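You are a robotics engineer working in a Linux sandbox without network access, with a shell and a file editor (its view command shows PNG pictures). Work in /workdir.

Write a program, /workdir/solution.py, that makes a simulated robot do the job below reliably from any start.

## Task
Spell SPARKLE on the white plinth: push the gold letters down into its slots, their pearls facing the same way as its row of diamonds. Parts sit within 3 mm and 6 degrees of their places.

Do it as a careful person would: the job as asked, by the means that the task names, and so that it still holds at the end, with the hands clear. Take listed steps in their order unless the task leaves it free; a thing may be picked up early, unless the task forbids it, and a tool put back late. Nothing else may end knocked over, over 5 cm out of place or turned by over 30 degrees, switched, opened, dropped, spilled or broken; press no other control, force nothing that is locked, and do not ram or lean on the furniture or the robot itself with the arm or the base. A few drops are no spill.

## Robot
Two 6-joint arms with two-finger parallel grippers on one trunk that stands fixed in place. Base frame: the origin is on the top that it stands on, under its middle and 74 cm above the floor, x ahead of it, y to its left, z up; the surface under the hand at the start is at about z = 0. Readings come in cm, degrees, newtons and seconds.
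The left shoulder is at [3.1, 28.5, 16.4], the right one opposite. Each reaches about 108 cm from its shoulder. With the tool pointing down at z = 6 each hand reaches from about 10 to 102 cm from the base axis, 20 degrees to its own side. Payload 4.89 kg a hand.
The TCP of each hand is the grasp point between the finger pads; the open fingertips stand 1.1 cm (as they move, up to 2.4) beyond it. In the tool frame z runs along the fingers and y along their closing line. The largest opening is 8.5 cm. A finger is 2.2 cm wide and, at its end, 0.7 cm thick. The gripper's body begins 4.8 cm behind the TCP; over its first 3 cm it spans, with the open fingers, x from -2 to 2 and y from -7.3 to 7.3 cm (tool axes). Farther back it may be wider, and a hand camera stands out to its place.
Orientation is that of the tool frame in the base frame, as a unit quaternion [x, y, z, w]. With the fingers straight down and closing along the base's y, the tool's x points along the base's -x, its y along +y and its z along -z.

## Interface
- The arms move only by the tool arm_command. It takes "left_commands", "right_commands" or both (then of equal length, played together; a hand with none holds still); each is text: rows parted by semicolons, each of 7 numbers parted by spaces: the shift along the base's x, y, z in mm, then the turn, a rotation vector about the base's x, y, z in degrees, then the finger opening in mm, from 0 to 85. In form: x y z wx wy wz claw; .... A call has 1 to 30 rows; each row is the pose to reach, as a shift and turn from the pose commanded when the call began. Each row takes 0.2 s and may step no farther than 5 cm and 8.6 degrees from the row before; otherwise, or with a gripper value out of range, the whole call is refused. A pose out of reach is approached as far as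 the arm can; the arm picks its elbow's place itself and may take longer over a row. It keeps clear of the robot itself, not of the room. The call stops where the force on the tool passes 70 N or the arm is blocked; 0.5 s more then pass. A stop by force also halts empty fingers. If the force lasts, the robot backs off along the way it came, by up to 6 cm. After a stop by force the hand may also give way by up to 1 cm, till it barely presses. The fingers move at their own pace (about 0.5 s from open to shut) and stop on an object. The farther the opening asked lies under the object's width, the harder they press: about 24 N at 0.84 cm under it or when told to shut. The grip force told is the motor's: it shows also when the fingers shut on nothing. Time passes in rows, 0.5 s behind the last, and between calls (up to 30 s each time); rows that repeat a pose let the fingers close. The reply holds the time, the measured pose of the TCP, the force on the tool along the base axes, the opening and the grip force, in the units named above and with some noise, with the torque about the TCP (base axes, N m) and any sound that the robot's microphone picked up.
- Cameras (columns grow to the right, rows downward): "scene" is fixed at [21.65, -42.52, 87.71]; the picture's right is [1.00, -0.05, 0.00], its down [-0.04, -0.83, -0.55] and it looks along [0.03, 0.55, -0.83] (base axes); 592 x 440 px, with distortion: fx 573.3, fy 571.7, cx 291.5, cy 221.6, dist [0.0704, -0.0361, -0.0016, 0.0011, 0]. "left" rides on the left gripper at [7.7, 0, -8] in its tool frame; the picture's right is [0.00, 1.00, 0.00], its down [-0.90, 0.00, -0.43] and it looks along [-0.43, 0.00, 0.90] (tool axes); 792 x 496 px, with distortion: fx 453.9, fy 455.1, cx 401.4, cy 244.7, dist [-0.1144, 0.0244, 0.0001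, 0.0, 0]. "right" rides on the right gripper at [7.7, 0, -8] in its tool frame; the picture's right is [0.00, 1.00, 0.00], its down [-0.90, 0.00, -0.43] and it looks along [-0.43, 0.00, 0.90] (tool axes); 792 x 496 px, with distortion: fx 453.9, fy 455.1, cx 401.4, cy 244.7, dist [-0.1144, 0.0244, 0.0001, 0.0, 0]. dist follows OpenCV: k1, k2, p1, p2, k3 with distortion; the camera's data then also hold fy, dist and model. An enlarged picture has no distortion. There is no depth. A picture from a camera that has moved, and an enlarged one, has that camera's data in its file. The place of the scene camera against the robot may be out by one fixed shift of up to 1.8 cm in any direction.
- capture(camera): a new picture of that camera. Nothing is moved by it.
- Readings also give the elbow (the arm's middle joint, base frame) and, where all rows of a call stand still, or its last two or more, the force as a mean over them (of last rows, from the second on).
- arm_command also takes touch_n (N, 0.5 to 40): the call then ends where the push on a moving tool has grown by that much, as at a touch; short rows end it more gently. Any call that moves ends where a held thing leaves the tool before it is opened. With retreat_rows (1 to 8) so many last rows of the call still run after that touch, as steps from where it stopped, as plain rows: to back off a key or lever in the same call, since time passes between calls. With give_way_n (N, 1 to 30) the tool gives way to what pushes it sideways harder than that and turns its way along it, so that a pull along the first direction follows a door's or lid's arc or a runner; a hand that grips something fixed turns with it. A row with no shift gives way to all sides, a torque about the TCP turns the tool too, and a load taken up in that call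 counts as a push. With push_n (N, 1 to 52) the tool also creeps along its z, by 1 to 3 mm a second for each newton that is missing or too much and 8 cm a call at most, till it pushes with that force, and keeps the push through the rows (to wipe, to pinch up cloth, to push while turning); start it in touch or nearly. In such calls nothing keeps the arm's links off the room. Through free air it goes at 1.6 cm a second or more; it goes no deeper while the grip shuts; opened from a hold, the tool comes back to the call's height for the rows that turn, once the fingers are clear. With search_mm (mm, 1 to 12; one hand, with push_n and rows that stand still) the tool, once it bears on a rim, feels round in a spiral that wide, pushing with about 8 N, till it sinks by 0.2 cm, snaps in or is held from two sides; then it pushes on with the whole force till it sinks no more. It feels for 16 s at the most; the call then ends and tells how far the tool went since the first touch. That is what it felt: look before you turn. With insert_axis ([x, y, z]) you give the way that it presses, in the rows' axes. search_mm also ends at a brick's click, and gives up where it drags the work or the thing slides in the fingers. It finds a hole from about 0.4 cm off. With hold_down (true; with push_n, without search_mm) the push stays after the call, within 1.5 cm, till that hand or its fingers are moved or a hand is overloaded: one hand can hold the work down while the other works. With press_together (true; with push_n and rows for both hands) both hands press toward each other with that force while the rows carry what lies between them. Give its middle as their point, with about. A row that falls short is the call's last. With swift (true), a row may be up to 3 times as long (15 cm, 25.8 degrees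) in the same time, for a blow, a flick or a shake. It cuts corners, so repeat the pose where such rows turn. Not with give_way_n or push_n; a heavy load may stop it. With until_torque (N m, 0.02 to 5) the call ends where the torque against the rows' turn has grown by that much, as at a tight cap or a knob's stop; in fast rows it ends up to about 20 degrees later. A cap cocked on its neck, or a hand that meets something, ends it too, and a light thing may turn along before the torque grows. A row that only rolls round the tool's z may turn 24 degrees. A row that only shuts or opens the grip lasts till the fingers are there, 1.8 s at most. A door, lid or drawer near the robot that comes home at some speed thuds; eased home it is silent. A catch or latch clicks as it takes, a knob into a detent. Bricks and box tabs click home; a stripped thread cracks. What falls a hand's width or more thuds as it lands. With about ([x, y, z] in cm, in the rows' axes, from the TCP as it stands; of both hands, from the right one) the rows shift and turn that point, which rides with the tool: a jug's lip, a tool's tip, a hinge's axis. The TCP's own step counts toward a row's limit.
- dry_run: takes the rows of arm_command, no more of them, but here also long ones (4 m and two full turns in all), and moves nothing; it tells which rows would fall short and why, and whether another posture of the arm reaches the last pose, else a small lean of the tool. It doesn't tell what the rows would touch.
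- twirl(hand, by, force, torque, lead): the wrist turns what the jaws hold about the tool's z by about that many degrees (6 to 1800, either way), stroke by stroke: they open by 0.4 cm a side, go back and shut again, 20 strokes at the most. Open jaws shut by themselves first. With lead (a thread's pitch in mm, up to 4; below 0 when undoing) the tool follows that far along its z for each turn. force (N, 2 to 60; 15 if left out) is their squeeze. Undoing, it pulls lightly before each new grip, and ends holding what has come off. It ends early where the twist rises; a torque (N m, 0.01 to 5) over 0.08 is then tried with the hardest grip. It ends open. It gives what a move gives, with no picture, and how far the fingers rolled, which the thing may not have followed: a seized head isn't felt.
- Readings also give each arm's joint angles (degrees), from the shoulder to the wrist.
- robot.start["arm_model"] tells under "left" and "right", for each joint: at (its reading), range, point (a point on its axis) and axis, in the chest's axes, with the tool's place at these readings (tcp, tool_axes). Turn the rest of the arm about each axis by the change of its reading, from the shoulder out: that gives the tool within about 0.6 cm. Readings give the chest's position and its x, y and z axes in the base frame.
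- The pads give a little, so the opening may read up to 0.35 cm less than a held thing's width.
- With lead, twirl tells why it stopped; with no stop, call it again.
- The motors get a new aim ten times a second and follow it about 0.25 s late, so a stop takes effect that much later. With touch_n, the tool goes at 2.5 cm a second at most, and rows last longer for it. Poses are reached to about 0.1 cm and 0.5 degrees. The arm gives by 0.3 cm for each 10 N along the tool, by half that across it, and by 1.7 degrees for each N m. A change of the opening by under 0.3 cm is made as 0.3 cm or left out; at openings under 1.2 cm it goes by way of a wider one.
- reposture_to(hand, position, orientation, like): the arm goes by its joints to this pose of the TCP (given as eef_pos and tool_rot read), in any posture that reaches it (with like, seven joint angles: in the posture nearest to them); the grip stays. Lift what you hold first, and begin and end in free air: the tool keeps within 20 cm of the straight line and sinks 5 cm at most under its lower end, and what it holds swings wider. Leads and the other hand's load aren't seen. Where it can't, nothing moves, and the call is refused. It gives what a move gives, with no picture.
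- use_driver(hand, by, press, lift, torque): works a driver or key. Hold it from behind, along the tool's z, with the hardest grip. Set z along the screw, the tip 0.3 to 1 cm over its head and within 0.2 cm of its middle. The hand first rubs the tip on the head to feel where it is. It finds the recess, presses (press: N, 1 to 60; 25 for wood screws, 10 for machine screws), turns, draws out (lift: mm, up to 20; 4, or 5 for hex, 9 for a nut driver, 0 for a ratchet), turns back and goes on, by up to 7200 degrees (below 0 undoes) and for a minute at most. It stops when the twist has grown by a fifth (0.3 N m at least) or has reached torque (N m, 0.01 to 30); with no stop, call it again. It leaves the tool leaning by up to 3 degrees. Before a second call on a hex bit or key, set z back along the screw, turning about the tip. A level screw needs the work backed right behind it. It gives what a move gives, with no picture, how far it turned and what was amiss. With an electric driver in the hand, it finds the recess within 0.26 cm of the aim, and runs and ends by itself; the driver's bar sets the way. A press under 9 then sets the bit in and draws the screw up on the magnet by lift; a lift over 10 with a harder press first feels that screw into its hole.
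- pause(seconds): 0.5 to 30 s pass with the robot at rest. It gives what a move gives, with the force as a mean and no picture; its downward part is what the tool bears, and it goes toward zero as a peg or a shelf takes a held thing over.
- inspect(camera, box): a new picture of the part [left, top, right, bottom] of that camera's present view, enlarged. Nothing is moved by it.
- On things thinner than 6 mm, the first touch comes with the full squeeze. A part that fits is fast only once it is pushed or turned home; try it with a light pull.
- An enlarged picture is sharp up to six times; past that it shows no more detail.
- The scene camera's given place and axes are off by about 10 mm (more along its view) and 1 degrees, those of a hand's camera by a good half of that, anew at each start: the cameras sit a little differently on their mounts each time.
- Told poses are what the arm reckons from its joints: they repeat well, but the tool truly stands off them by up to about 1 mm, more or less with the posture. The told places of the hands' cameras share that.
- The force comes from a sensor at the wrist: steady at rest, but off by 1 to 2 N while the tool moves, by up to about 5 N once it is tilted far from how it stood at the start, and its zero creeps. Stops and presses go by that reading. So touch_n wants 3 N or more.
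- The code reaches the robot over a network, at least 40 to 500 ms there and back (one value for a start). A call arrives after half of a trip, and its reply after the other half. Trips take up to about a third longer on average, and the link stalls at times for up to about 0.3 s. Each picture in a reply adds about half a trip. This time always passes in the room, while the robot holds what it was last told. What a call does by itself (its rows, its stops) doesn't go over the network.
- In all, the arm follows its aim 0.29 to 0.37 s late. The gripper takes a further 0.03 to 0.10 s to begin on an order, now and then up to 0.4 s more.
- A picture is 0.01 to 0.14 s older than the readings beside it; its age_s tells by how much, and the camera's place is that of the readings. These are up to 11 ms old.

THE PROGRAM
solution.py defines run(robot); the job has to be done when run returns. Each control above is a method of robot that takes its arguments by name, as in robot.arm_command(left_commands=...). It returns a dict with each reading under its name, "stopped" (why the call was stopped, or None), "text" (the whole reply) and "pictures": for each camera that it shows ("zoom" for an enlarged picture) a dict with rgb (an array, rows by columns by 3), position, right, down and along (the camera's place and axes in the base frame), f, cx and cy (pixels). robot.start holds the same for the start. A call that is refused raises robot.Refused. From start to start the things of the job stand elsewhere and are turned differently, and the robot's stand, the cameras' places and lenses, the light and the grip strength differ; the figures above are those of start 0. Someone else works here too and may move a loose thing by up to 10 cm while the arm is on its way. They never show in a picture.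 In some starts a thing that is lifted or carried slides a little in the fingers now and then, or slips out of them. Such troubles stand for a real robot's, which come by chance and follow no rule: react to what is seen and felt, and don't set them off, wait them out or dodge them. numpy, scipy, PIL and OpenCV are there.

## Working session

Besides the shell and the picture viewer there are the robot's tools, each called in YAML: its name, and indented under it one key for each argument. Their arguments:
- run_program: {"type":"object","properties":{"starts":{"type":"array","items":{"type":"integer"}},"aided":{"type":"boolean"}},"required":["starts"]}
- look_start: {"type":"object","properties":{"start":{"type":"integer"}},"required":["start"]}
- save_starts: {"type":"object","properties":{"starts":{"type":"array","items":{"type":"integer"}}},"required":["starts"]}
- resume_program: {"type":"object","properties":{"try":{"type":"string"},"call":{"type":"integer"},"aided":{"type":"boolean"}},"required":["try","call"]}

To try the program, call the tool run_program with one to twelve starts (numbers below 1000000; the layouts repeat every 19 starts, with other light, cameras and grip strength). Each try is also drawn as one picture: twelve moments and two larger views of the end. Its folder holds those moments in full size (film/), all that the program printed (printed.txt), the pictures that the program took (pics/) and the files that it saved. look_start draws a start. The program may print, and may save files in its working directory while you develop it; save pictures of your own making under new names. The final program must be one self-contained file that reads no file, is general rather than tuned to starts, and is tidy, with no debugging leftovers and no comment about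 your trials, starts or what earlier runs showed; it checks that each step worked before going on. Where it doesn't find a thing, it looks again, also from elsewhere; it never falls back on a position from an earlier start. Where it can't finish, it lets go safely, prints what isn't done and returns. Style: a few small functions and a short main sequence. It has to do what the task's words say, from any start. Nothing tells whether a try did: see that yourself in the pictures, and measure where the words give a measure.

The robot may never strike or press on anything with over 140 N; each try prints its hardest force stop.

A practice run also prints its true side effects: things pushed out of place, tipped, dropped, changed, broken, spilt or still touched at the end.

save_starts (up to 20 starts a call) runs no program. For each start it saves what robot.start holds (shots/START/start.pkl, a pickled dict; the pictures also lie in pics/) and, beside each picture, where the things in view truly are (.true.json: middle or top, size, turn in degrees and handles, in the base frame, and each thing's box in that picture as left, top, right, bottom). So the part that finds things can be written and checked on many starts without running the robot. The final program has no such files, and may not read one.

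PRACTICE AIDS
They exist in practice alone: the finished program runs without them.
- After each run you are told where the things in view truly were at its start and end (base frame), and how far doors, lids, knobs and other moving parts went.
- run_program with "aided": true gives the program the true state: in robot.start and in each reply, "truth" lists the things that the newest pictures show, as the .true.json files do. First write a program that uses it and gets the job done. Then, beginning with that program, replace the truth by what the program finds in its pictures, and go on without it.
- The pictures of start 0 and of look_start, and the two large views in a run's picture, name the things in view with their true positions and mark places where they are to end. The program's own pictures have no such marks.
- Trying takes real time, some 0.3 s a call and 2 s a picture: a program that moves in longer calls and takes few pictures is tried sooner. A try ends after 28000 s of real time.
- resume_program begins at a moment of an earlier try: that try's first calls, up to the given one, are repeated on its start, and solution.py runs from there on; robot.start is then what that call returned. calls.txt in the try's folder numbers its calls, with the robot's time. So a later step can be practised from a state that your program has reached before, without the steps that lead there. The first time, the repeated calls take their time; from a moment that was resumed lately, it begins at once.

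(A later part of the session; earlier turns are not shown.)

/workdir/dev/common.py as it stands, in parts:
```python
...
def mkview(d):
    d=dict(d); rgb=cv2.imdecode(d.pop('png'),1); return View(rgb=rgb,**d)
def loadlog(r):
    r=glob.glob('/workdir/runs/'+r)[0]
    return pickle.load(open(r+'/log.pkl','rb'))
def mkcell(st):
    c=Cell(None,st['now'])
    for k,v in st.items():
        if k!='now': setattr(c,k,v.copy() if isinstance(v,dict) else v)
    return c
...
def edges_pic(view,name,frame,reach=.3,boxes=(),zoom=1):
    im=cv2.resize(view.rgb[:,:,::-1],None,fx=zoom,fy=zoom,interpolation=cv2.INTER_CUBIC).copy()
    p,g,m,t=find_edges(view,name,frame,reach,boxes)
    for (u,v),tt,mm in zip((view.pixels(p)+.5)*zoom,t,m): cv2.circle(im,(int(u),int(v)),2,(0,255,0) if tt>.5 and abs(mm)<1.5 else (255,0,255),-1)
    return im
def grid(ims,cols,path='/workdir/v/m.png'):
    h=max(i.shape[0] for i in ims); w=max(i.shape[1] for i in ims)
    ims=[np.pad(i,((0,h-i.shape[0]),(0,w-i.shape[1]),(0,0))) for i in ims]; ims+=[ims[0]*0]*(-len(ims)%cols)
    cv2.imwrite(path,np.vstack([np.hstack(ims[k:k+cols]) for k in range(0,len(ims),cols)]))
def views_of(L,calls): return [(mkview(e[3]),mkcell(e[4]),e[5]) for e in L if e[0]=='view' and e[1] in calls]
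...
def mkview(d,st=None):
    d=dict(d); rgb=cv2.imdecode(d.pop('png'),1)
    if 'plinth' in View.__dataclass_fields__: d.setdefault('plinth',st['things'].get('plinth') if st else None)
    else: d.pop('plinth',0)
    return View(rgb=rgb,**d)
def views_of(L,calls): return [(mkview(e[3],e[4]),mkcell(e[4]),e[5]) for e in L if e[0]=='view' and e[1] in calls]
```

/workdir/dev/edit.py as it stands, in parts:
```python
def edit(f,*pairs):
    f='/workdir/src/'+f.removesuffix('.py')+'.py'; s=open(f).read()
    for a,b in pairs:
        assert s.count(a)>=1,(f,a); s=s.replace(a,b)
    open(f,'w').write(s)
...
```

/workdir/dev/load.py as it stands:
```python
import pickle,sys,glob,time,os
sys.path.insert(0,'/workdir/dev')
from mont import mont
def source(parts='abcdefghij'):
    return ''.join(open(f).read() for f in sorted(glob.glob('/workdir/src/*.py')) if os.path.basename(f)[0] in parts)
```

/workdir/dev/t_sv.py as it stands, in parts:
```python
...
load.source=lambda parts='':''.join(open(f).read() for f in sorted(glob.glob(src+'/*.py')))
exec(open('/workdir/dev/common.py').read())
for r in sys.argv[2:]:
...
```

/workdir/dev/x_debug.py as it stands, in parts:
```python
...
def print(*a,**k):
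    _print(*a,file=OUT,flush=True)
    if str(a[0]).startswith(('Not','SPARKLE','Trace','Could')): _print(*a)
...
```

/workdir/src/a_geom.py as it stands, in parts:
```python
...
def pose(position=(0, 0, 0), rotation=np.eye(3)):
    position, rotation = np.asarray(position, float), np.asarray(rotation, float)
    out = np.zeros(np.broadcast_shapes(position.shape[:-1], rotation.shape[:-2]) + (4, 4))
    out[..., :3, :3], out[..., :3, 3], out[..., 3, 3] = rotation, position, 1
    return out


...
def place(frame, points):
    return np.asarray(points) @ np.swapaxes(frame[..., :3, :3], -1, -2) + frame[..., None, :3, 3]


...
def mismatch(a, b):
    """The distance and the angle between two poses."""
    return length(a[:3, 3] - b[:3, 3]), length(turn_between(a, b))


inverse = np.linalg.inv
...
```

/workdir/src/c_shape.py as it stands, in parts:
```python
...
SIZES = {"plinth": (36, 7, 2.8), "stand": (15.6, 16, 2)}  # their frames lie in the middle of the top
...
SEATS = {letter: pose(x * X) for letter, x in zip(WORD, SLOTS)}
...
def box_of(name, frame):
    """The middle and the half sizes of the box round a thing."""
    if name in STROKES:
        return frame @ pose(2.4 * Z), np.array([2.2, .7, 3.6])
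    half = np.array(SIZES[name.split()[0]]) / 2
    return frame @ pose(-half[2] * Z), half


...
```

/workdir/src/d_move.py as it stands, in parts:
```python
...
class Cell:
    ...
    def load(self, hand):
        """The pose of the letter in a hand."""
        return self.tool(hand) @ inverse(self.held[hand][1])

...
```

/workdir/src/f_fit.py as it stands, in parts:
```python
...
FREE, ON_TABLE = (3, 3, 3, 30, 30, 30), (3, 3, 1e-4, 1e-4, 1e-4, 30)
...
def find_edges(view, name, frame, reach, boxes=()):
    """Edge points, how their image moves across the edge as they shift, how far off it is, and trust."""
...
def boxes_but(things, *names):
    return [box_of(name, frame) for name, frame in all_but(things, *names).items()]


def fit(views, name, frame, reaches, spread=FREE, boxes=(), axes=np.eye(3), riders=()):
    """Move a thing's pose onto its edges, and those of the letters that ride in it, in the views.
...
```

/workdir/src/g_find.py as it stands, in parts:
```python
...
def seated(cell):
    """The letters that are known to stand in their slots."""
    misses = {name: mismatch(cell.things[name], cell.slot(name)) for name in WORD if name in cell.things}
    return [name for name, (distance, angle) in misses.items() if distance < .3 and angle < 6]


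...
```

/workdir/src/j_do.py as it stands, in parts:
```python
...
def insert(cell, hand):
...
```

```bash
cd /workdir; awk '$1>=326 && $1<=430' runs/025_start319/trace.txt | cut -c1-190 | grep -v "fit stand" | head -120; ls runs/025_start319; cat dev/common.py
```

```text
 326  708.0       fit plinth share 0.90 moved 0.02 0.1
 326  708.0       fit plinth share 0.90 moved 0.63 0.2
 326  708.0       fit plinth share 0.68 moved 0.44 0.0
 326  708.0       fit plinth share 0.70 moved 0.64 0.1
 326  708.0       fit plinth share 0.49 moved 0.53 0.1
 326  708.0       fit plinth share 0.50 moved 0.34 0.1
 326  708.0   > find_stands [10]
 326  708.0     plinth at [20.43, 27.86, 1.4] yaw -9.2 tilt 0
 326  708.0     P at [22.33, 4.11, 0.69] yaw 165.0 tilt 89
 326  708.0     T at [22.6, 47.06, 4.48] yaw -90.8 tilt 1
 326  708.0     R at [20.43, 27.86, 5.2] yaw -9.2 tilt 0
 326  708.0     K at [25.36, 27.06, 5.2] yaw -9.2 tilt 0
 326  708.0     L at [30.3, 26.27, 5.2] yaw -9.2 tilt 0
 326  708.0     E at [35.23, 25.47, 5.2] yaw -9.2 tilt 0
 326  708.0     A at [15.49, 28.65, 5.2] yaw -9.2 tilt 0
 326  708.0     stand 1 at [27.15, -7.78, 1.0] yaw -0.8 tilt 0
 326  708.0     stand 2 at [27.13, 51.65, 1.0] yaw 0.2 tilt 0
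 326  708.0  > insert right
 331  729.8   > sight_slot right True
 333  729.8       fit plinth share 0.85 moved 0.10 0.1
 333  729.8      fit plinth share 0.65 moved 0.06 0.0
 333  729.8      fit plinth share 0.65 moved 0.12 0.0
 333  729.8    > measure_hold right [2]
 333  729.8       fit S share 0.95 moved 0.32 3.0
 333  729.8      held S at [5.46, 30.3, 13.67] yaw -9.3 tilt 3 grip P([0.98, -0.14, 5.79] r[0.0, -137.6, 0.0]) open 1.2
 335  734.6   > sight_slot right True
 337  734.6       fit plinth share 0.79 moved 0.11 0.1
 338  736.7  > survey
 362  789.4   > relocate_plinth P([20.6, 27.6, 2.8] r[0.0, 0.0, 171.0])
 364  793.4       fit plinth share 0.97 moved 0.08 0.0
 364  793.4       fit plinth share 0.96 moved 0.19 0.2
 364  793.4       fit plinth share 0.66 moved 0.18 0.1
 364  793.4       fit plinth share 0.71 moved 0.19 0.1
 364  793.4       fit plinth share 0.51 moved 0.16 0.2
 364  793.4       fit plinth share 0.57 moved 0.17 0.2
 364  793.4   > find_stands [10]
 364  793.4     plinth at [20.44, 27.89, 1.4] yaw -9.2 tilt 0
 364  793.4     P at [22.33, 4.11, 0.69] yaw 165.0 tilt 89
 364  793.4     T at [22.6, 47.06, 4.48] yaw -90.8 tilt 1
 364  793.4     R at [20.44, 27.89, 5.2] yaw -9.2 tilt 0
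 364  793.4     K at [25.38, 27.09, 5.2] yaw -9.2 tilt 0
 364  793.4     L at [30.32, 26.29, 5.2] yaw -9.2 tilt 0
 364  793.4     E at [35.25, 25.5, 5.2] yaw -9.2 tilt 0
 364  793.4     A at [15.51, 28.68, 5.2] yaw -9.2 tilt 0
 364  793.4     stand 1 at [27.16, -7.54, 1.0] yaw 89.3 tilt 0
 364  793.4     stand 2 at [27.11, 51.62, 1.0] yaw 0.3 tilt 0
 364  793.4  > insert right
 369  815.1   > sight_slot right True
 371  815.1       fit plinth share 0.85 moved 0.14 0.1
 371  815.1      fit plinth share 0.72 moved 0.08 0.0
 371  815.1      fit plinth share 0.72 moved 0.12 0.0
 371  815.1    > measure_hold right [2]
 371  815.1       fit S share 0.95 moved 0.01 0.0
 371  815.1      held S at [5.68, 30.31, 13.84] yaw -9.2 tilt 0 grip P([0.97, -0.14, 5.81] r[0.0, -137.6, 0.0]) open 1.2
 373  819.9   > sight_slot right True
 375  819.9       fit plinth share 0.79 moved 0.11 0.1
 375  819.9      fit plinth share 0.57 moved 0.04 0.0
 375  819.9      fit plinth share 0.60 moved 0.08 0.1
 375  819.9    > measure_hold right [2]
 375  819.9       fit S share 0.94 moved 0.08 0.4
 375  819.9      held S at [5.62, 30.23, 7.38] yaw -9.1 tilt 1 grip P([0.93, -0.12, 5.8] r[0.0, -137.3, -0.0]) open 1.2
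 377  825.0    STOP stopped in row 16 (right hand): the force on the tool changed by as much as was asked; the commanded pose now lies on the row's line, as far along as the tool got [[-0.8,
 377  825.0   > sight_slot right True
 379  825.0       fit plinth share 0.73 moved 0.07 0.1
 379  825.0      fit plinth share 0.67 moved 0.02 0.0
 379  825.0      fit plinth share 0.70 moved 0.07 0.1
 379  825.0    > measure_hold right [2]
 379  825.0       fit S share 0.93 moved 0.09 0.3
 379  825.0      held S at [5.61, 30.18, 5.27] yaw -9.2 tilt 0 grip P([0.92, -0.12, 5.71] r[0.0, -137.0, 0.0]) open 1.2
 381  829.2  > fetch
 381  829.2     plan P (3.02 left P([-0.16, 1.74, 4.42] r[83.7, -39.1, 39.1]) 4.19) cpu 1.4
 381  829.2   > pick P left P([-0.16, 1.74, 4.42] r[83.7, -39.1, 39.1]) 4.19
 386  847.3      fit P share 0.95 moved 0.26 0.3
 389  853.6      closed 4.2 want 4.19
 392  857.3    > measure_hold left [1]
 392  857.3       fit P share 0.91 moved 0.16 0.5
 392  857.3      held P at [22.63, 4.05, 11.08] yaw 164.9 tilt 90 grip P([-0.11, 1.59, 4.34] r[83.3, -39.1, 38.7]) open 4.2
 392  857.3  > hand_over left
 392  857.3   = plan_handover (P([1.32, -0.1, 7.03] r[-0.0, -165.0, -0.0]) 1.20 P([31.82, 5.89, 19.06] r[53.3, 15.8, 64.3])) cpu 0.4
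 396  867.4   > measure_hold left [2]
 396  867.4      fit P share 0.91 moved 0.08 0.7
 396  867.4     held P at [33.32, 4.65, 20.49] yaw 62.1 tilt 53 grip P([-0.15, 1.68, 4.32] r[83.4, -38.5, 39.3]) open 4.2
 399  873.9     closed 1.2 want 1.20
 401  877.5  > insert right
 406  894.5   > sight_slot right True
 408  894.5       fit plinth share 0.84 moved 0.03 0.1
 408  894.5      fit plinth share 0.80 moved 0.06 0.1
 408  894.5      fit plinth share 0.80 moved 0.09 0.1
 408  894.5    > measure_hold right [2]
 408  894.5       fit P share 0.92 moved 0.09 0.1
 408  894.5      held P at [10.65, 29.36, 13.8] yaw -8.8 tilt 0 grip P([1.27, -0.12, 7.04] r[0.0, -164.9, 0.0]) open 1.2
 410  899.4   > sight_slot right True
 412  899.4       fit plinth share 0.81 moved 0.09 0.0
 412  899.4      fit plinth share 0.78 moved 0.03 0.0
 412  899.4      fit plinth share 0.78 moved 0.11 0.0
 412  899.4    > measure_hold right [2]
 412  899.4       fit P share 0.90 moved 0.05 0.1
 412  899.4      held P at [10.51, 29.41, 7.38] yaw -9.2 tilt 0 grip P([1.29, -0.1, 7.06] r[0.0, -165.0, -0.0]) open 1.2
 414  904.6    STOP stopped in row 16 (right hand): the force on the tool changed by as much as was asked; the commanded pose now lies on the row's line, as far along as the tool got [[-0.8,
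 414  904.6   > sight_slot right True
 416  904.6       fit plinth share 0.80 moved 0.12 0.0
 416  904.6      fit plinth share 0.77 moved 0.01 0.0
 416  904.6      fit plinth share 0.77 moved 0.11 0.0
 416  904.6    > measure_hold right [2]
 416  904.6       fit P share 0.86 moved 0.05 0.3
 416  904.6      held P at [10.48, 29.46, 5.19] yaw -8.8 tilt 0 grip P([1.26, -0.13, 7.02] r[0.0, -165.3, -0.0]) open 1.2
 418  908.9  > check_word
 422  917.7      fit plinth share 0.95 moved 0.05 0.1
 422  917.7      fit plinth share 0.94 moved 0.09 0.0
 422  917.7     fit S share 0.96 moved 0.06 0.5
 422  917.7     fit P share 0.88 moved 0.03 0.7
 422  917.7     fit A share 0.84 moved 0.05 0.5
 422  917.7     fit R share 0.92 moved 0.01 0.4
 422  917.7     fit K share 0.95 moved 0.04 0.3
 422  917.7     fit L share 0.94 moved 0.04 0.3
 422  917.7     fit E share 0.92 moved 0.03 0.4
 422  917.7  > leave
 424  928.0  END cpu 71
calls.txt
film
film.png
log.pkl
pics
printed.txt
solution.py
trace.txt
from load import *
exec(source('abcdefghijk'))
def loadrun(d):
    L=pickle.load(open(d+'/log.pkl','rb')); out=[]; M=pickle.load(open(d+'/mount.pkl','rb'))
    for tag,v,tr in L:
        v=View(**v,distance=0); v.distance={'survey':48,'cal':30,'side':24,'sidez':24}.get(tag[0],22); v.camera=v.told@M[v.hand]
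        if tag[0] in('near','zoom'): v.distance=length(v.eye-tr[tag[1]]['centre'])
        out.append((tag,v,tr))
    return out
def truth_blocks(tr):
    return {n:pose(np.array(t['centre'])+t['size'][2]/2*Z,turn(t['yaw']*Z)) for n,t in tr.items() if len(n)>1}
def overlay(view,letter,frame,r=5.5,out=300):
    c=view.pixels(box_of(letter,frame)[0][:3,3]); s=out/(2*r*view.scale(frame[:3,3]))
    M=np.array([[s,0,out/2-s*c[0]],[0,s,out/2-s*c[1]]]); im=cv2.warpAffine(view.rgb[:,:,::-1],M,(out,out),flags=cv2.INTER_CUBIC)
    p,g,m,t=find_edges(view,letter,frame,.1)
    for (u,v),tt,mm in zip(view.pixels(p)@M[:,:2].T+M[:,2],t,m): cv2.circle(im,(int(u),int(v)),1,(0,255,0) if tt>.5 and abs(mm)<1.5 else (255,0,255),-1)
    return im
def mkview(d):
    d=dict(d); rgb=cv2.imdecode(d.pop('png'),1); return View(rgb=rgb,**d)
def loadlog(r):
    r=glob.glob('/workdir/runs/'+r)[0]
    return pickle.load(open(r+'/log.pkl','rb'))
def mkcell(st):
    c=Cell(None,st['now'])
    for k,v in st.items():
        if k!='now': setattr(c,k,v.copy() if isinstance(v,dict) else v)
    return c
def mosaic(views,z=0,x=(-20,85),y=(-70,110),g=.2):
    G=np.stack(np.meshgrid(np.arange(x[1],x[0],-g),np.arange(y[1],y[0],-g),[z],indexing='ij'),-1)[:,:,0]
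    S=[]
    for v in views:
        p=v.pixels(G); im=sample(v.smooth,p); im[sample(v.free,p)<.99]=np.nan; S.append(im)
    import warnings; warnings.simplefilter('ignore')
    im=np.nan_to_num(np.nanmedian(S,0)).astype(np.uint8)[:,:,::-1].copy()
    for yy in range(-60,111,10):
        u=int((y[1]-yy)/g); cv2.line(im,(u,0),(u,8),(0,255,255),1); cv2.putText(im,str(yy),(u-10,20),0,.35,(0,255,255))
    for xx in range(-10,81,10):
        u=int((x[1]-xx)/g); cv2.line(im,(0,u),(8,u),(0,255,255),1); cv2.putText(im,str(xx),(10,u+4),0,.35,(0,255,255))
    return im
import json
def layout(s):
    T={}
    for f in glob.glob(f'/workdir/shots/{s}/pics/*.true.json')+glob.glob(f'/workdir/shots/{s+19}/pics/*.true.json'):
        for t in json.load(open(f))['things']:
            T[t['name'][5].upper() if t['name'].startswith('gold') else 'plinth' if 'plinth' in t['name'] else 'stand %d'%(t['centre'][1]>15)]=t
    th=truth_blocks(T)
    for n,t in T.items():
        if len(n)>1: continue
        R=turn(t['yaw']*Z); c=np.array(t['centre'])
        if t['tilt']<5: pass
        elif c[2]<.65: R=R@turn(-92*X); c[2]=.62
        elif c[2]<.75: R=R@turn(90*X)
        else: continue
        th[n]=pose(c,R)@pose(-2.4*Z)
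    return th
def why(cell,letter):
  frame=cell.things[letter]; grips,widths,c=grips_of(letter)
  for hand in HANDS:
    tools=frame@grips; wide,shut=hands_at(np.eye(4),widths+PLAY),hands_at(np.eye(4),widths)
    ok=(tools[:,2,2]<-.3)&(room_gap(moved_balls(tools,shut),0)>.12); n0=ok.sum()
    ok&=things_gap(cell.things,moved_balls(tools,wide))>.1; n1=ok.sum()
    j=joints_for(hand,tools); ok&=np.isfinite(j[:,0]); print(letter,hand,'table',n0,'things',n1,'ik',ok.sum())
    R=[]
    for k in np.flatnonzero(ok):
        foot,upper,fore,end=arm_balls(hand,j[k]); g=moved_balls(tools[k],wide[k]); front,links=np.vstack([end,g]),np.vstack([upper,fore,end])
        o=arm_balls(OTHER[hand],HOME[hand])[0]
        gaps=[room_gap(links,8)-.5,ball_gap(np.vstack([links,g]),POST)-1,ball_gap(np.vstack([links,g]),o[:4])-1,ball_gap(g,foot)-2,ball_gap(end,foot)-2,ball_gap(front,upper)-2,ball_gap(g[-5:],fore[3:])-1]
        R.append((min(gaps),np.round(gaps,1),j[k].round(),tools[k,:3,2].round(2),widths[k].round(1),c[k].round(2),np.isfinite(joints_for(hand,np.array([backed(tools[k]),raised(backed(tools[k]),wide[k]),lifted(frame,tools[k],shut[k])]))[:,0])))
    for r in sorted(R,key=lambda r:-r[0])[:6]: print('   ',*r[1:])
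def edges_pic(view,name,frame,reach=.3,boxes=(),zoom=1):
    im=cv2.resize(view.rgb[:,:,::-1],None,fx=zoom,fy=zoom,interpolation=cv2.INTER_CUBIC).copy()
    p,g,m,t=find_edges(view,name,frame,reach,boxes)
    for (u,v),tt,mm in zip((view.pixels(p)+.5)*zoom,t,m): cv2.circle(im,(int(u),int(v)),2,(0,255,0) if tt>.5 and abs(mm)<1.5 else (255,0,255),-1)
    return im
def grid(ims,cols,path='/workdir/v/m.png'):
    h=max(i.shape[0] for i in ims); w=max(i.shape[1] for i in ims)
    ims=[np.pad(i,((0,h-i.shape[0]),(0,w-i.shape[1]),(0,0))) for i in ims]; ims+=[ims[0]*0]*(-len(ims)%cols)
    cv2.imwrite(path,np.vstack([np.hstack(ims[k:k+cols]) for k in range(0,len(ims),cols)]))
def views_of(L,calls): return [(mkview(e[3]),mkcell(e[4]),e[5]) for e in L if e[0]=='view' and e[1] in calls]
def crop_pic(view,name,frame,boxes=(),r=6,out=380):
    c=view.pixels(box_of(name,frame)[0][:3,3]); s=min(out/(2*r*view.scale(box_of(name,frame)[0][:3,3])),5)
    M=np.array([[s,0,out/2-s*c[0]],[0,s,out/2-s*c[1]]]); im=cv2.warpAffine(view.rgb[:,:,::-1],M,(out,out),flags=cv2.INTER_CUBIC)
    p,g,m,t=find_edges(view,name,frame,.1,boxes)
    for (u,v),tt,mm,gg in zip(view.pixels(p)@M[:,:2].T+M[:,2],t,m,g): cv2.circle(im,(int(u),int(v)),1,(0,255,0) if tt>.5 and abs(mm)<.7+.05*length(gg) else (255,0,255) if tt<=.5 else (0,0,255),-1)
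    return im
def gaps_of(hand,joints,gripper,floor=CLUTTER,others=None):
    foot,upper,fore,end=arm_balls(hand,joints); g=moved_balls(skeleton(hand,joints)[-1],gripper); front,links=np.concatenate([end,g],-2),np.concatenate([upper,fore,end],-2)
    o=arm_balls(OTHER[hand],HOME[hand])[0]; al=np.concatenate([links,g],-2)
    d=dict(room=room_gap(g,floor),links=room_gap(links,8)-.5,post=ball_gap(al,POST)-1,ofoot=ball_gap(al,o[:4])-1,own=ball_gap(front,np.concatenate([foot,upper],-2))-2,fore=ball_gap(g[...,-5:,:],fore[...,3:,:])-1)
    if others is not None: d['others']=ball_gap(al,others)-1
    return {k:np.round(v,1).tolist() for k,v in d.items()}
def states(L,name): return [(e[1],mkcell(e[3]),e[4]) for e in L if e[0]=='state' and e[2]==name]
def held_pose(c,h): return c.load(h)
def fake():
    def play(cell,hand,poses,**k):
        p=poses[-1]; j=joints_for(hand,p); cell.now=dict(cell.now)
        cell.now[hand+'_eef_pos']=p[:3,3]; cell.now[hand+'_tool_rot']=Rotation.from_matrix(p[:3,:3]).as_quat(); cell.now[hand+'_joint angles']=np.insert(j,2,0); cell.now['stopped']=None
        return True
    globals()['play']=play; globals()['take_view']=lambda cell,hand,target:(hand,(cell.tool(hand)@CAMERA)[:3,3]-target)
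def mkview(d,st=None):
    d=dict(d); rgb=cv2.imdecode(d.pop('png'),1)
    if 'plinth' in View.__dataclass_fields__: d.setdefault('plinth',st['things'].get('plinth') if st else None)
    else: d.pop('plinth',0)
    return View(rgb=rgb,**d)
def views_of(L,calls): return [(mkview(e[3],e[4]),mkcell(e[4]),e[5]) for e in L if e[0]=='view' and e[1] in calls]
```

```bash
cd /workdir/dev; cat > t_ends.py <<'EOF'
exec(open('/workdir/dev/common.py').read())
L=loadlog('025_start319')
ims=[]
for view,cell,_ in views_of(L,[293,297,336,374]):
    riders=seated(cell)
    boxes = boxes_but(cell.things, "plinth", *riders) + [box_of(cell.held[hand][0], cell.load(hand)) for hand in cell.held]
    found = fit([view], "plinth", cell.things['plinth'], (1, .6, .3, .15, .1), ON_TABLE, boxes, riders=riders)
    letters = [box_of(name, found.frame @ SEATS[name]) for name in riders]
    points, _, misses, trust = find_edges(view, "plinth", found.frame, .3, boxes + letters)
    loc=place(inverse(found.frame), points)
    m=np.abs(loc[:,0])>17.9
    print(view.hand,found.share,np.round(np.c_[loc[m,:2],misses[m],trust[m]],1).tolist())
    ims.append(edges_pic(view,'plinth',found.frame,.3,boxes+letters))
grid(ims,2)
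EOF
timeout 300 python3 t_ends.py
```

```text
left 0.7859841734180067 [[-18.0, 3.0, 0.7, 1.0], [-18.0, 2.0, 2.3, 1.0], [-18.0, 1.0, 3.3, 1.0], [-18.0, 0.0, 3.5, 1.0], [-18.0, -1.0, 0.2, 1.0], [-18.0, -2.0, 3.4, 1.0], [-18.0, -3.0, 0.2, 0.8]]
left 0.7478689932551676 [[-18.0, 3.0, 0.8, 1.0], [-18.0, 2.0, 2.2, 1.0], [-18.0, 1.0, 3.3, 1.0], [-18.0, 0.0, 3.4, 1.0], [-18.0, -1.0, 3.5, 0.9], [-18.0, -2.0, 3.5, 1.0], [-18.0, -3.0, 3.5, 0.8]]
left 0.7925322424004945 [[-18.0, 3.0, 0.4, 1.0], [-18.0, 2.0, 2.6, 1.0], [-18.0, 1.0, 3.3, 1.0], [-18.0, 0.0, 3.4, 1.0], [-18.0, -1.0, 3.4, 1.0], [-18.0, -2.0, 3.5, 1.0], [-18.0, -3.0, 3.5, 1.0]]
left 0.7857711299781084 [[-18.0, 3.0, 0.5, 1.0], [-18.0, 2.0, 2.9, 1.0], [-18.0, 1.0, 3.4, 1.0], [-18.0, -0.0, 3.4, 1.0], [-18.0, -1.0, 0.3, 1.0], [-18.0, -2.0, 3.5, 0.8], [-18.0, -3.0, 3.0, 0.9]]
```

View /workdir/v/m.png

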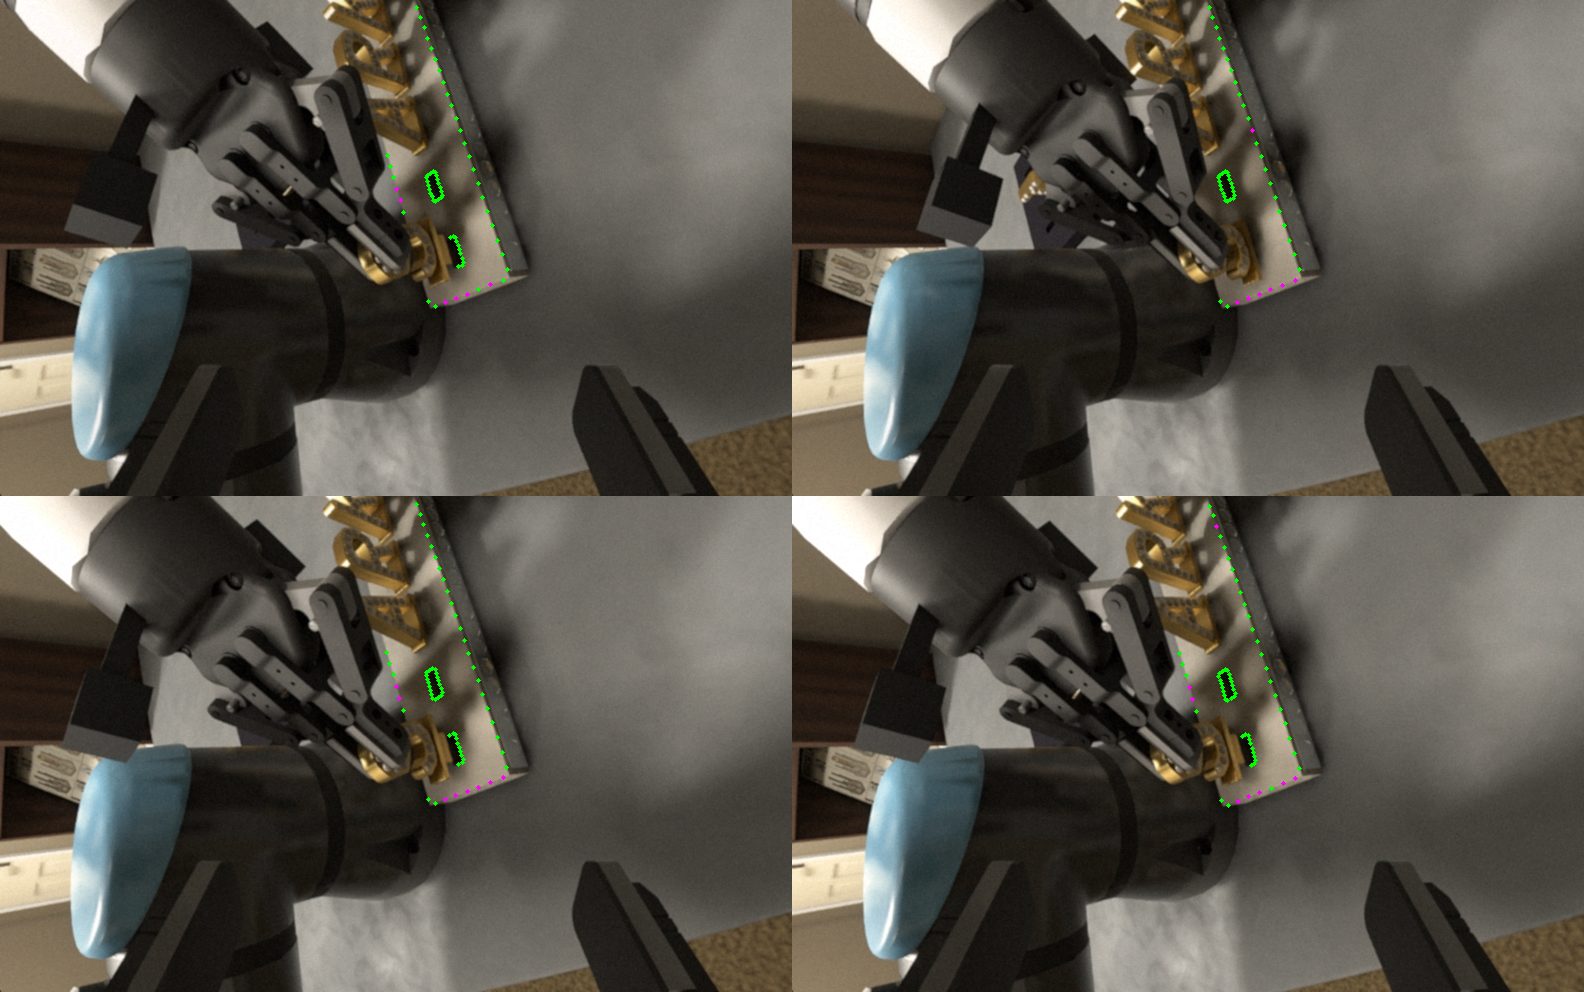

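```bash
cd /workdir; cp -r src old/src8; cd dev; cat > t_ends2.py <<'EOF'
exec(open('/workdir/dev/common.py').read())
import sys
tot=dict(good=0,good_old=0,good_new=0,bad=0,bad_old=0,bad_new=0)
for r in sys.argv[1:]:
    L=loadlog(r)
    E=[e for e in L if e[0]=='view' and e[2] and (e[2][-1] in('calibrate','find_front','relocate_plinth','check_word') or e[2][-1]=='sight_slot')]
    final=[e for e in L if e[0]=='view'][-1][4]['things']['plinth']
    for e in E[::2]:
        view,cell=mkview(e[3],e[4]),mkcell(e[4])
        if e[2][-1]=='sight_slot' and view.hand in cell.held: continue
        if mismatch(cell.things['plinth'],final)[0]>1.5: continue
        riders=seated(cell)
        boxes = boxes_but(cell.things, "plinth", *riders) + [box_of(cell.held[hand][0], cell.load(hand)) for hand in cell.held]
        for sh in (0,-5,5):
            found = fit([view], "plinth", cell.things['plinth']@pose(sh*X), (1, .6, .3, .15, .1), ON_TABLE if view.hand in cell.mount else FREE, boxes, riders=riders)
            letters = [box_of(name, found.frame @ SEATS[name]) for name in riders]
            points, _, misses, trust = find_edges(view, "plinth", found.frame, .3, boxes + letters)
            m=np.abs(place(inverse(found.frame), points)[:,0])>17.9
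            if found.share<.57: continue
            k='good' if sh==0 else 'bad'
            tot[k]+=1
            o=(trust*(np.abs(misses)<2))[m].sum()>.35*(m.sum()-3); n=(trust*(misses>-2))[m].sum()>.35*(m.sum()-3)
            tot[k+'_old']+=o; tot[k+'_new']+=n
            if o!=n or (sh==0 and not n): print(r,e[1],e[2][-1],sh,round(found.share,2),o,n,m.sum(),flush=True)
    print(tot,flush=True)
EOF
(timeout 550 python3 t_ends2.py 025_start319 025_start315 025_start316 025_start317 025_start318 > /tmp/e1.txt 2>&1 &) ; timeout 550 python3 t_ends2.py 025_start320 025_start321 025_start322 025_start323 025_start308; sleep 5; cat /tmp/e1.txt
```

```text
{'good': 28, 'good_old': np.int64(28), 'good_new': np.int64(28), 'bad': 29, 'bad_old': np.int64(5), 'bad_new': np.int64(5)}
025_start321 52 find_front -5 0.89 False True 4
{'good': 57, 'good_old': np.int64(57), 'good_new': np.int64(57), 'bad': 63, 'bad_old': np.int64(14), 'bad_new': np.int64(15)}
025_start322 54 find_front -5 0.89 False True 5
{'good': 81, 'good_old': np.int64(81), 'good_new': np.int64(81), 'bad': 85, 'bad_old': np.int64(16), 'bad_new': np.int64(18)}
025_start323 123 sight_slot 5 0.87 False True 5
025_start323 148 sight_slot 5 0.7 False True 7
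025_start323 152 sight_slot 5 0.85 False True 7
{'good': 110, 'good_old': np.int64(110), 'good_new': np.int64(110), 'bad': 114, 'bad_old': np.int64(24), 'bad_new': np.int64(29)}
025_start308 141 sight_slot 5 0.71 False True 14
025_start308 145 sight_slot 5 0.77 False True 14
{'good': 139, 'good_old': np.int64(139), 'good_new': np.int64(139), 'bad': 148, 'bad_old': np.int64(32), 'bad_new': np.int64(39)}
025_start319 196 sight_slot -5 0.64 False True 4
025_start319 336 sight_slot 0 0.79 False True 7
{'good': 24, 'good_old': np.int64(23), 'good_new': np.int64(24), 'bad': 33, 'bad_old': np.int64(4), 'bad_new': np.int64(5)}
025_start315 54 find_front -5 0.86 False True 7
025_start315 173 sight_slot 5 0.65 False True 3
025_start315 177 sight_slot 5 0.74 False True 3
025_start315 302 sight_slot -5 0.68 False True 4
{'good': 53, 'good_old': np.int64(52), 'good_new': np.int64(53), 'bad': 64, 'bad_old': np.int64(7), 'bad_new': np.int64(12)}
025_start316 49 calibrate 5 0.81 False True 10
025_start316 118 sight_slot -5 0.78 False True 11
025_start316 122 sight_slot -5 0.77 False True 11
{'good': 71, 'good_old': np.int64(70), 'good_new': np.int64(71), 'bad': 85, 'bad_old': np.int64(7), 'bad_new': np.int64(15)}
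{'good': 100, 'good_old': np.int64(99), 'good_new': np.int64(100), 'bad': 107, 'bad_old': np.int64(10), 'bad_new': np.int64(18)}
{'good': 127, 'good_old': np.int64(126), 'good_new': np.int64(127), 'bad': 132, 'bad_old': np.int64(19), 'bad_new': np.int64(27)}
```

```bash
cd /workdir; grep -n -B14 -A3 "Setback" runs/025_start316/trace.txt | cut -c1-200; echo; grep -n -B10 -A3 "Setback" runs/025_start322/trace.txt | cut -c1-200
```

```text
160- 119  323.6       fit P share 0.96 moved 0.37 1.9
161- 119  323.6      held P at [19.25, 21.95, 7.01] yaw -34.9 tilt 2 grip P([-1.08, -0.03, 5.65] r[179.8, -0.0, 7.6]) open 1.2
162- 121  330.0    STOP stopped in row 16 (right hand): the force on the tool changed by as much as was asked; the commanded pose now lies on the row's line, as far along as the tool got [[-1.7, 2.1, 
163- 121  330.0   > sight_slot right True
164- 123  330.0       fit plinth share 0.95 moved 0.32 0.3
165- 123  330.0      fit plinth share 0.85 moved 0.01 0.0
166- 123  330.0      fit plinth share 0.85 moved 0.31 0.3
167- 123  330.0    > measure_hold right [2]
168- 123  330.0       fit P share 0.95 moved 0.05 0.4
169- 123  330.0      held P at [19.26, 21.93, 5.31] yaw -35.2 tilt 0 grip P([-1.08, -0.04, 5.61] r[179.8, -0.0, 8.2]) open 1.2
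170- 125  335.7  > fetch
171- 125  335.7     plan A (1.43 left P([0.0, 1.71, 0.34] r[69.3, 69.3, -69.3]) 4.40) cpu 0.7
172- 125  335.7   > pick A left P([0.0, 1.71, 0.34] r[69.3, 69.3, -69.3]) 4.40
173- 131  358.1      fit A share 0.79 moved 0.16 0.2
174:Setback: the left hand did not get a proper grip on A
175- 137  371.7  > survey
176- 157  408.5   > relocate_plinth P([27.4, 16.0, 2.8] r[0.0, 0.0, 144.0])
177- 159  412.3       fit plinth share 0.97 moved 0.04 0.1
--
323- 284  694.3    STOP stopped in row 16 (right hand): the force on the tool changed by as much as was asked; the commanded pose now lies on the row's line, as far along as the tool got [[2.3, -0.5, 
324- 284  694.3   > sight_slot right True
325- 286  694.3       fit plinth share 0.97 moved 0.09 0.2
326- 286  694.3      fit plinth share 0.81 moved 0.04 0.0
327- 286  694.3      fit plinth share 0.81 moved 0.12 0.2
328- 286  694.3    > measure_hold right [2]
329- 286  694.3       fit L share 0.90 moved 0.03 0.2
330- 286  694.3      held L at [35.65, 10.43, 5.25] yaw -35.1 tilt 0 grip P([-1.54, -0.04, 4.45] r[-180.0, 0.0, -3.8]) open 1.2
331- 288  699.5  > fetch
332- 288  699.5     plan E (1.86 left P([0.0, -1.95, -0.3] r[-42.9, -42.9, -82.4]) 4.40) cpu 1.0
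333- 288  699.5   > pick E left P([0.0, -1.95, -0.3] r[-42.9, -42.9, -82.4]) 4.40
334- 291  709.4      fit E share 0.94 moved 0.01 0.1
335- 294  716.8      closed 4.4 want 4.40
336- 296  720.5     STOP stopped in row 5 (left hand): the held thing left the tool; the commanded pose is now the measured one [[1.3, -1.5, -0.2], [-0.2, 0.2, -0.3]]
337:Setback: E slipped out of the left hand
338- 299  727.3  > survey
339- 320  776.0   > relocate_plinth P([27.4, 16.4, 2.8] r[0.0, 0.0, 144.0])
340- 322  781.2       fit plinth share 0.90 moved 0.03 0.1

288- 226  480.7     plan K (2.71 left P([0.0, 1.71, 0.94] r[69.3, 69.3, -69.3]) 4.40) cpu 0.2
289- 226  480.7   > pick K left P([0.0, 1.71, 0.94] r[69.3, 69.3, -69.3]) 4.40
290- 230  491.4      fit K share 0.80 moved 0.08 0.1
291- 233  497.7      closed 4.4 want 4.40
292- 236  501.3    > measure_hold left [1]
293- 236  501.3       fit K share 0.80 moved 0.06 0.4
294- 236  501.3      held K at [25.52, 58.38, 10.92] yaw -179.0 tilt 90 grip P([-0.03, 2.06, 1.04] r[69.0, 69.7, -69.0]) open 4.4
295- 236  501.3  > hand_over left
296- 236  501.3   = plan_handover (P([-0.0, -0.1, 3.61] r[180.0, 0.0, 0.0]) 1.20 P([47.97, 29.32, 22.67] r[48.8, 4.1, 22.9])) cpu 0.7
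297- 237  507.2    STOP stopped in row 23 (left hand): the held thing left the tool; the commanded pose is now the measured one [[1.4, -1.4, -0.8], [-1.3, 3.2, 0.9]]
298:Setback: K slipped out of the left hand
299- 238  509.2  > survey
300- 259  547.5   > relocate_plinth P([24.6, 17.2, 2.8] r[0.0, 0.0, 96.0])
301- 261  550.6       fit plinth share 0.89 moved 0.05 0.1
```

```bash
cd /workdir/dev; python3 - <<'EOF'
s=open('t_ends2.py').read()
s=s.replace("n=(trust*(misses>-2))[m].sum()>.35*(m.sum()-3)","p2,_,m2,t2=find_edges(view,'plinth',found.frame,.1,boxes+letters); mm=np.abs(place(inverse(found.frame),p2)[:,0])>17.9; n=t2[mm].sum()>.35*(mm.sum()-3)")
open('t_ends2.py','w').write(s)
EOF
(timeout 550 python3 t_ends2.py 025_start319 025_start315 025_start316 025_start317 025_start318 > /tmp/e1.txt 2>&1 &) ; timeout 550 python3 t_ends2.py 025_start320 025_start321 025_start322 025_start323 025_start308; sleep 8; cat /tmp/e1.txt
```

```text
025_start320 52 find_front 5 0.87 False True 4
{'good': 28, 'good_old': np.int64(28), 'good_new': np.int64(28), 'bad': 29, 'bad_old': np.int64(5), 'bad_new': np.int64(6)}
025_start321 52 find_front -5 0.89 False True 4
{'good': 57, 'good_old': np.int64(57), 'good_new': np.int64(57), 'bad': 63, 'bad_old': np.int64(14), 'bad_new': np.int64(16)}
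{'good': 81, 'good_old': np.int64(81), 'good_new': np.int64(81), 'bad': 85, 'bad_old': np.int64(16), 'bad_new': np.int64(18)}
025_start323 123 sight_slot 5 0.87 False True 5
025_start323 148 sight_slot 5 0.7 False True 7
025_start323 152 sight_slot 5 0.85 False True 7
{'good': 110, 'good_old': np.int64(110), 'good_new': np.int64(110), 'bad': 114, 'bad_old': np.int64(24), 'bad_new': np.int64(29)}
025_start308 141 sight_slot 5 0.71 False True 14
025_start308 145 sight_slot 5 0.77 False True 14
025_start308 307 check_word 5 0.58 False True 8
{'good': 139, 'good_old': np.int64(139), 'good_new': np.int64(139), 'bad': 148, 'bad_old': np.int64(32), 'bad_new': np.int64(40)}
025_start319 196 sight_slot -5 0.64 False True 4
025_start319 336 sight_slot 0 0.79 False True 7
{'good': 24, 'good_old': np.int64(23), 'good_new': np.int64(24), 'bad': 33, 'bad_old': np.int64(4), 'bad_new': np.int64(5)}
025_start315 110 sight_slot 5 0.89 False True 4
025_start315 134 sight_slot 5 0.77 False True 7
025_start315 138 sight_slot 5 0.89 False True 7
025_start315 173 sight_slot 5 0.65 False True 3
025_start315 177 sight_slot 5 0.74 False True 3
025_start315 302 sight_slot -5 0.68 False True 4
{'good': 53, 'good_old': np.int64(52), 'good_new': np.int64(53), 'bad': 64, 'bad_old': np.int64(7), 'bad_new': np.int64(14)}
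{'good': 71, 'good_old': np.int64(70), 'good_new': np.int64(71), 'bad': 85, 'bad_old': np.int64(7), 'bad_new': np.int64(14)}
025_start317 142 sight_slot 5 0.6 False True 7
025_start317 146 sight_slot 5 0.72 False True 7
{'good': 100, 'good_old': np.int64(99), 'good_new': np.int64(100), 'bad': 107, 'bad_old': np.int64(10), 'bad_new': np.int64(19)}
025_start318 43 calibrate 5 0.81 False True 13
{'good': 127, 'good_old': np.int64(126), 'good_new': np.int64(127), 'bad': 132, 'bad_old': np.int64(19), 'bad_new': np.int64(29)}
```

```bash
cd /workdir/dev; python3 - <<'EOF'
s=open('t_ends2.py').read()
a=s.index("p2,_,m2"); b=s.index("\n",a)
s=s[:a]+"n=(trust*(np.minimum(np.abs(misses),np.abs(misses+2.8*gr[:,2].clip(max=0)))<2))[m].sum()>.35*(m.sum()-3)"+s[b:]
s=s.replace("points, _, misses","points, gr, misses")
open('t_ends2.py','w').write(s)
EOF
(timeout 550 python3 t_ends2.py 025_start319 025_start315 025_start316 025_start317 025_start318 > /tmp/e1.txt 2>&1 &) ; timeout 550 python3 t_ends2.py 025_start320 025_start321 025_start322 025_start323 025_start308; sleep 8; cat /tmp/e1.txt
```

```text
{'good': 28, 'good_old': np.int64(28), 'good_new': np.int64(28), 'bad': 29, 'bad_old': np.int64(5), 'bad_new': np.int64(5)}
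{'good': 57, 'good_old': np.int64(57), 'good_new': np.int64(57), 'bad': 63, 'bad_old': np.int64(14), 'bad_new': np.int64(14)}
{'good': 81, 'good_old': np.int64(81), 'good_new': np.int64(81), 'bad': 85, 'bad_old': np.int64(16), 'bad_new': np.int64(16)}
{'good': 110, 'good_old': np.int64(110), 'good_new': np.int64(110), 'bad': 114, 'bad_old': np.int64(24), 'bad_new': np.int64(24)}
025_start308 141 sight_slot 5 0.71 False True 14
025_start308 145 sight_slot 5 0.77 False True 14
{'good': 139, 'good_old': np.int64(139), 'good_new': np.int64(139), 'bad': 148, 'bad_old': np.int64(32), 'bad_new': np.int64(34)}
025_start319 196 sight_slot -5 0.64 False True 4
025_start319 336 sight_slot 0 0.79 False False 7
{'good': 24, 'good_old': np.int64(23), 'good_new': np.int64(23), 'bad': 33, 'bad_old': np.int64(4), 'bad_new': np.int64(5)}
{'good': 53, 'good_old': np.int64(52), 'good_new': np.int64(52), 'bad': 64, 'bad_old': np.int64(7), 'bad_new': np.int64(8)}
{'good': 71, 'good_old': np.int64(70), 'good_new': np.int64(70), 'bad': 85, 'bad_old': np.int64(7), 'bad_new': np.int64(8)}
{'good': 100, 'good_old': np.int64(99), 'good_new': np.int64(99), 'bad': 107, 'bad_old': np.int64(10), 'bad_new': np.int64(11)}
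{'good': 127, 'good_old': np.int64(126), 'good_new': np.int64(126), 'bad': 132, 'bad_old': np.int64(19), 'bad_new': np.int64(20)}
```

```bash
cd /workdir/dev; python3 - <<'EOF'
s=open('t_ends2.py').read()
a=s.index("n=(trust*(np.minimum"); b=s.index("\n",a)
s=s[:a]+"n=(trust*((misses>-2)&(misses<2-2.8*gr[:,2].clip(max=0))))[m].sum()>.35*(m.sum()-3)"+s[b:]
open('t_ends2.py','w').write(s)
EOF
(timeout 550 python3 t_ends2.py 025_start319 025_start315 025_start316 025_start317 025_start318 > /tmp/e1.txt 2>&1 &) ; timeout 550 python3 t_ends2.py 025_start320 025_start321 025_start322 025_start323 025_start308; sleep 8; cat /tmp/e1.txt
```

```text
{'good': 28, 'good_old': np.int64(28), 'good_new': np.int64(28), 'bad': 29, 'bad_old': np.int64(5), 'bad_new': np.int64(5)}
{'good': 57, 'good_old': np.int64(57), 'good_new': np.int64(57), 'bad': 63, 'bad_old': np.int64(14), 'bad_new': np.int64(14)}
{'good': 81, 'good_old': np.int64(81), 'good_new': np.int64(81), 'bad': 85, 'bad_old': np.int64(16), 'bad_new': np.int64(16)}
025_start323 123 sight_slot 5 0.87 False True 5
{'good': 110, 'good_old': np.int64(110), 'good_new': np.int64(110), 'bad': 114, 'bad_old': np.int64(24), 'bad_new': np.int64(25)}
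025_start308 141 sight_slot 5 0.71 False True 14
025_start308 145 sight_slot 5 0.77 False True 14
{'good': 139, 'good_old': np.int64(139), 'good_new': np.int64(139), 'bad': 148, 'bad_old': np.int64(32), 'bad_new': np.int64(35)}
025_start319 196 sight_slot -5 0.64 False True 4
025_start319 336 sight_slot 0 0.79 False True 7
{'good': 24, 'good_old': np.int64(23), 'good_new': np.int64(24), 'bad': 33, 'bad_old': np.int64(4), 'bad_new': np.int64(5)}
025_start315 302 sight_slot -5 0.68 False True 4
{'good': 53, 'good_old': np.int64(52), 'good_new': np.int64(53), 'bad': 64, 'bad_old': np.int64(7), 'bad_new': np.int64(9)}
{'good': 71, 'good_old': np.int64(70), 'good_new': np.int64(71), 'bad': 85, 'bad_old': np.int64(7), 'bad_new': np.int64(9)}
{'good': 100, 'good_old': np.int64(99), 'good_new': np.int64(100), 'bad': 107, 'bad_old': np.int64(10), 'bad_new': np.int64(12)}
{'good': 127, 'good_old': np.int64(126), 'good_new': np.int64(127), 'bad': 132, 'bad_old': np.int64(19), 'bad_new': np.int64(21)}
```

```bash
cd /workdir; python3 - <<'EOF'
import sys; sys.path.insert(0,'/workdir/dev')
from edit import *
edit('g_find.py' if False else '/workdir/src/g_find.py',
("""        points, _, misses, trust = find_edges(view, "plinth", found.frame, .3, boxes + letters)
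        ends = (trust * (np.abs(misses) < 2))[np.abs(place(inverse(found.frame), points)[:, 0]) > 17.9]
""","""        points, gradient, misses, trust = find_edges(view, "plinth", found.frame, .3, boxes + letters)
        wall = np.maximum(gradient @ (-SIZES["plinth"][2] * Z), 0)  # in pixels; its foot may pass for its rim
        ends = (trust * (misses > -2) * (misses < wall + 2))[np.abs(place(inverse(found.frame), points)[:, 0]) > 17.9]
"""))
EOF
cat dev/edit.py; grep -n "wall" src/g_find.py; sed -n 128,138p runs/025_start316/calls.txt | cut -c1-260; awk '$1>=157 && $1<=200' runs/025_start316/trace.txt | cut -c1-190 | grep -v "fit stand" | head -50
```

```text
def edit(f,*pairs):
    f='/workdir/src/'+f.removesuffix('.py')+'.py'; s=open(f).read()
    for a,b in pairs:
        assert s.count(a)>=1,(f,a); s=s.replace(a,b)
    open(f,'w').write(s)
def between(f,a,b,new):
    f='/workdir/src/'+f.removesuffix('.py')+'.py'; s=open(f).read(); i=s.index(a); j=s.index(b,i) if b else len(s)
    open(f,'w').write(s[:i]+new+s[j:])
128 353.6 s arm_command
129 356.2 s arm_command
130 358.1 s arm_command
131 358.5 s capture
132 359.9 s arm_command
133 363.7 s arm_command
134 365.7 s arm_command
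135 367.5 s arm_command
136 370.1 s arm_command
137 371.7 s arm_command
138 374.3 s arm_command
 157  408.5   > relocate_plinth P([27.4, 16.0, 2.8] r[0.0, 0.0, 144.0])
 159  412.3       fit plinth share 0.97 moved 0.04 0.1
 159  412.3       fit plinth share 0.97 moved 0.18 1.0
 159  412.3       fit plinth share 0.68 moved 0.09 1.0
 159  412.3       fit plinth share 0.56 moved 0.27 0.9
 159  412.3       fit plinth share 0.60 moved 0.02 0.9
 159  412.3       fit plinth share 0.55 moved 0.35 1.0
 159  412.3   > find_stands [10]
 159  412.3   > examine [22.86, 59.15, 1.95] .
 165  427.6    = recognise (A P([22.75, 57.65, 0.7] r[7.0, -125.1, -124.8]) True) cpu 1.6
 165  427.6   = examine True cpu 1.8
 165  427.6     plinth at [27.49, 16.16, 1.4] yaw -35.0 tilt 0
 165  427.6     R at [36.29, -27.82, 0.75] yaw -8.4 tilt 90
 165  427.6     S at [46.68, -18.15, 0.74] yaw 74.2 tilt 90
 165  427.6     E at [15.2, 55.12, 0.6] yaw 94.3 tilt 92
 165  427.6     T at [27.51, 42.04, 4.45] yaw -89.9 tilt 0
 165  427.6     K at [36.51, 50.88, 4.58] yaw -90.6 tilt 1
 165  427.6     L at [27.59, -9.72, 4.51] yaw -88.8 tilt 0
 165  427.6     P at [19.3, 21.9, 5.2] yaw -35.0 tilt 0
 165  427.6     stand 1 at [32.08, 46.43, 1.0] yaw 90.0 tilt 0
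 165  427.6     stand 2 at [32.08, -12.6, 1.0] yaw 89.9 tilt 0
 165  427.6     A at [22.52, 60.04, 0.7] yaw -174.6 tilt 90
 165  427.6  > fetch
 165  427.6     plan A (1.72 left P([-0.0, 1.95, 0.52] r[83.7, 83.7, -58.6]) 4.40) cpu 0.1
 165  427.6   > pick A left P([-0.0, 1.95, 0.52] r[83.7, 83.7, -58.6]) 4.40
 169  439.7      fit A share 0.89 moved 0.11 0.3
 172  447.2      closed 4.4 want 4.40
 175  451.3    > measure_hold left [1]
 175  451.3       fit A share 0.92 moved 0.02 1.3
 175  451.3      held A at [22.46, 60.13, 10.99] yaw -174.3 tilt 89 grip P([-0.03, 1.89, 0.54] r[85.2, 84.4, -58.2]) open 4.4
 175  451.3  > hand_over left
 175  451.3   = plan_handover (P([-0.0, -0.1, 5.01] r[0.0, 180.0, 0.0]) 1.20 P([48.27, 29.75, 17.18] r[32.1, -12.6, 17.5])) cpu 0.5
 180  463.8   > measure_hold left [2]
 180  463.8      fit A share 0.92 moved 0.10 0.8
 180  463.8     held A at [47.94, 28.35, 19.04] yaw 13.0 tilt 35 grip P([0.02, 1.96, 0.58] r[84.4, 84.0, -58.3]) open 4.4
 183  471.9     closed 1.2 want 1.20
 185  476.2  > insert right
 190  493.7   > sight_slot right True
 192  493.7       fit plinth share 0.97 moved 0.06 0.3
 192  493.7      fit plinth share 0.85 moved 0.05 0.1
 192  493.7      fit plinth share 0.85 moved 0.06 0.3
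 192  493.7    > measure_hold right [2]
 192  493.7       fit A share 0.92 moved 0.18 0.0
 192  493.7      held A at [23.56, 18.99, 13.67] yaw -34.9 tilt 0 grip P([-0.12, -0.11, 5.16] r[-0.0, -179.9, -0.0]) open 1.2
 194  500.1   > sight_slot right True
 196  500.1       fit plinth share 0.93 moved 0.11 0.4
 196  500.1      fit plinth share 0.73 moved 0.01 0.0
 196  500.1      fit plinth share 0.71 moved 0.12 0.3
 196  500.1    > measure_hold right [2]
 196  500.1       fit A share 0.88 moved 0.06 0.3Traceback (most recent call last):
  File "<stdin>", line 3, in <module>
  File "/workdir/dev/edit.py", line 2, in edit
    f='/workdir/src/'+f.removesuffix('.py')+'.py'; s=open(f).read()
                                                     ~~~~^^^
FileNotFoundError: [Errno 2] No such file or directory: '/workdir/src//workdir/src/g_find.py'
```

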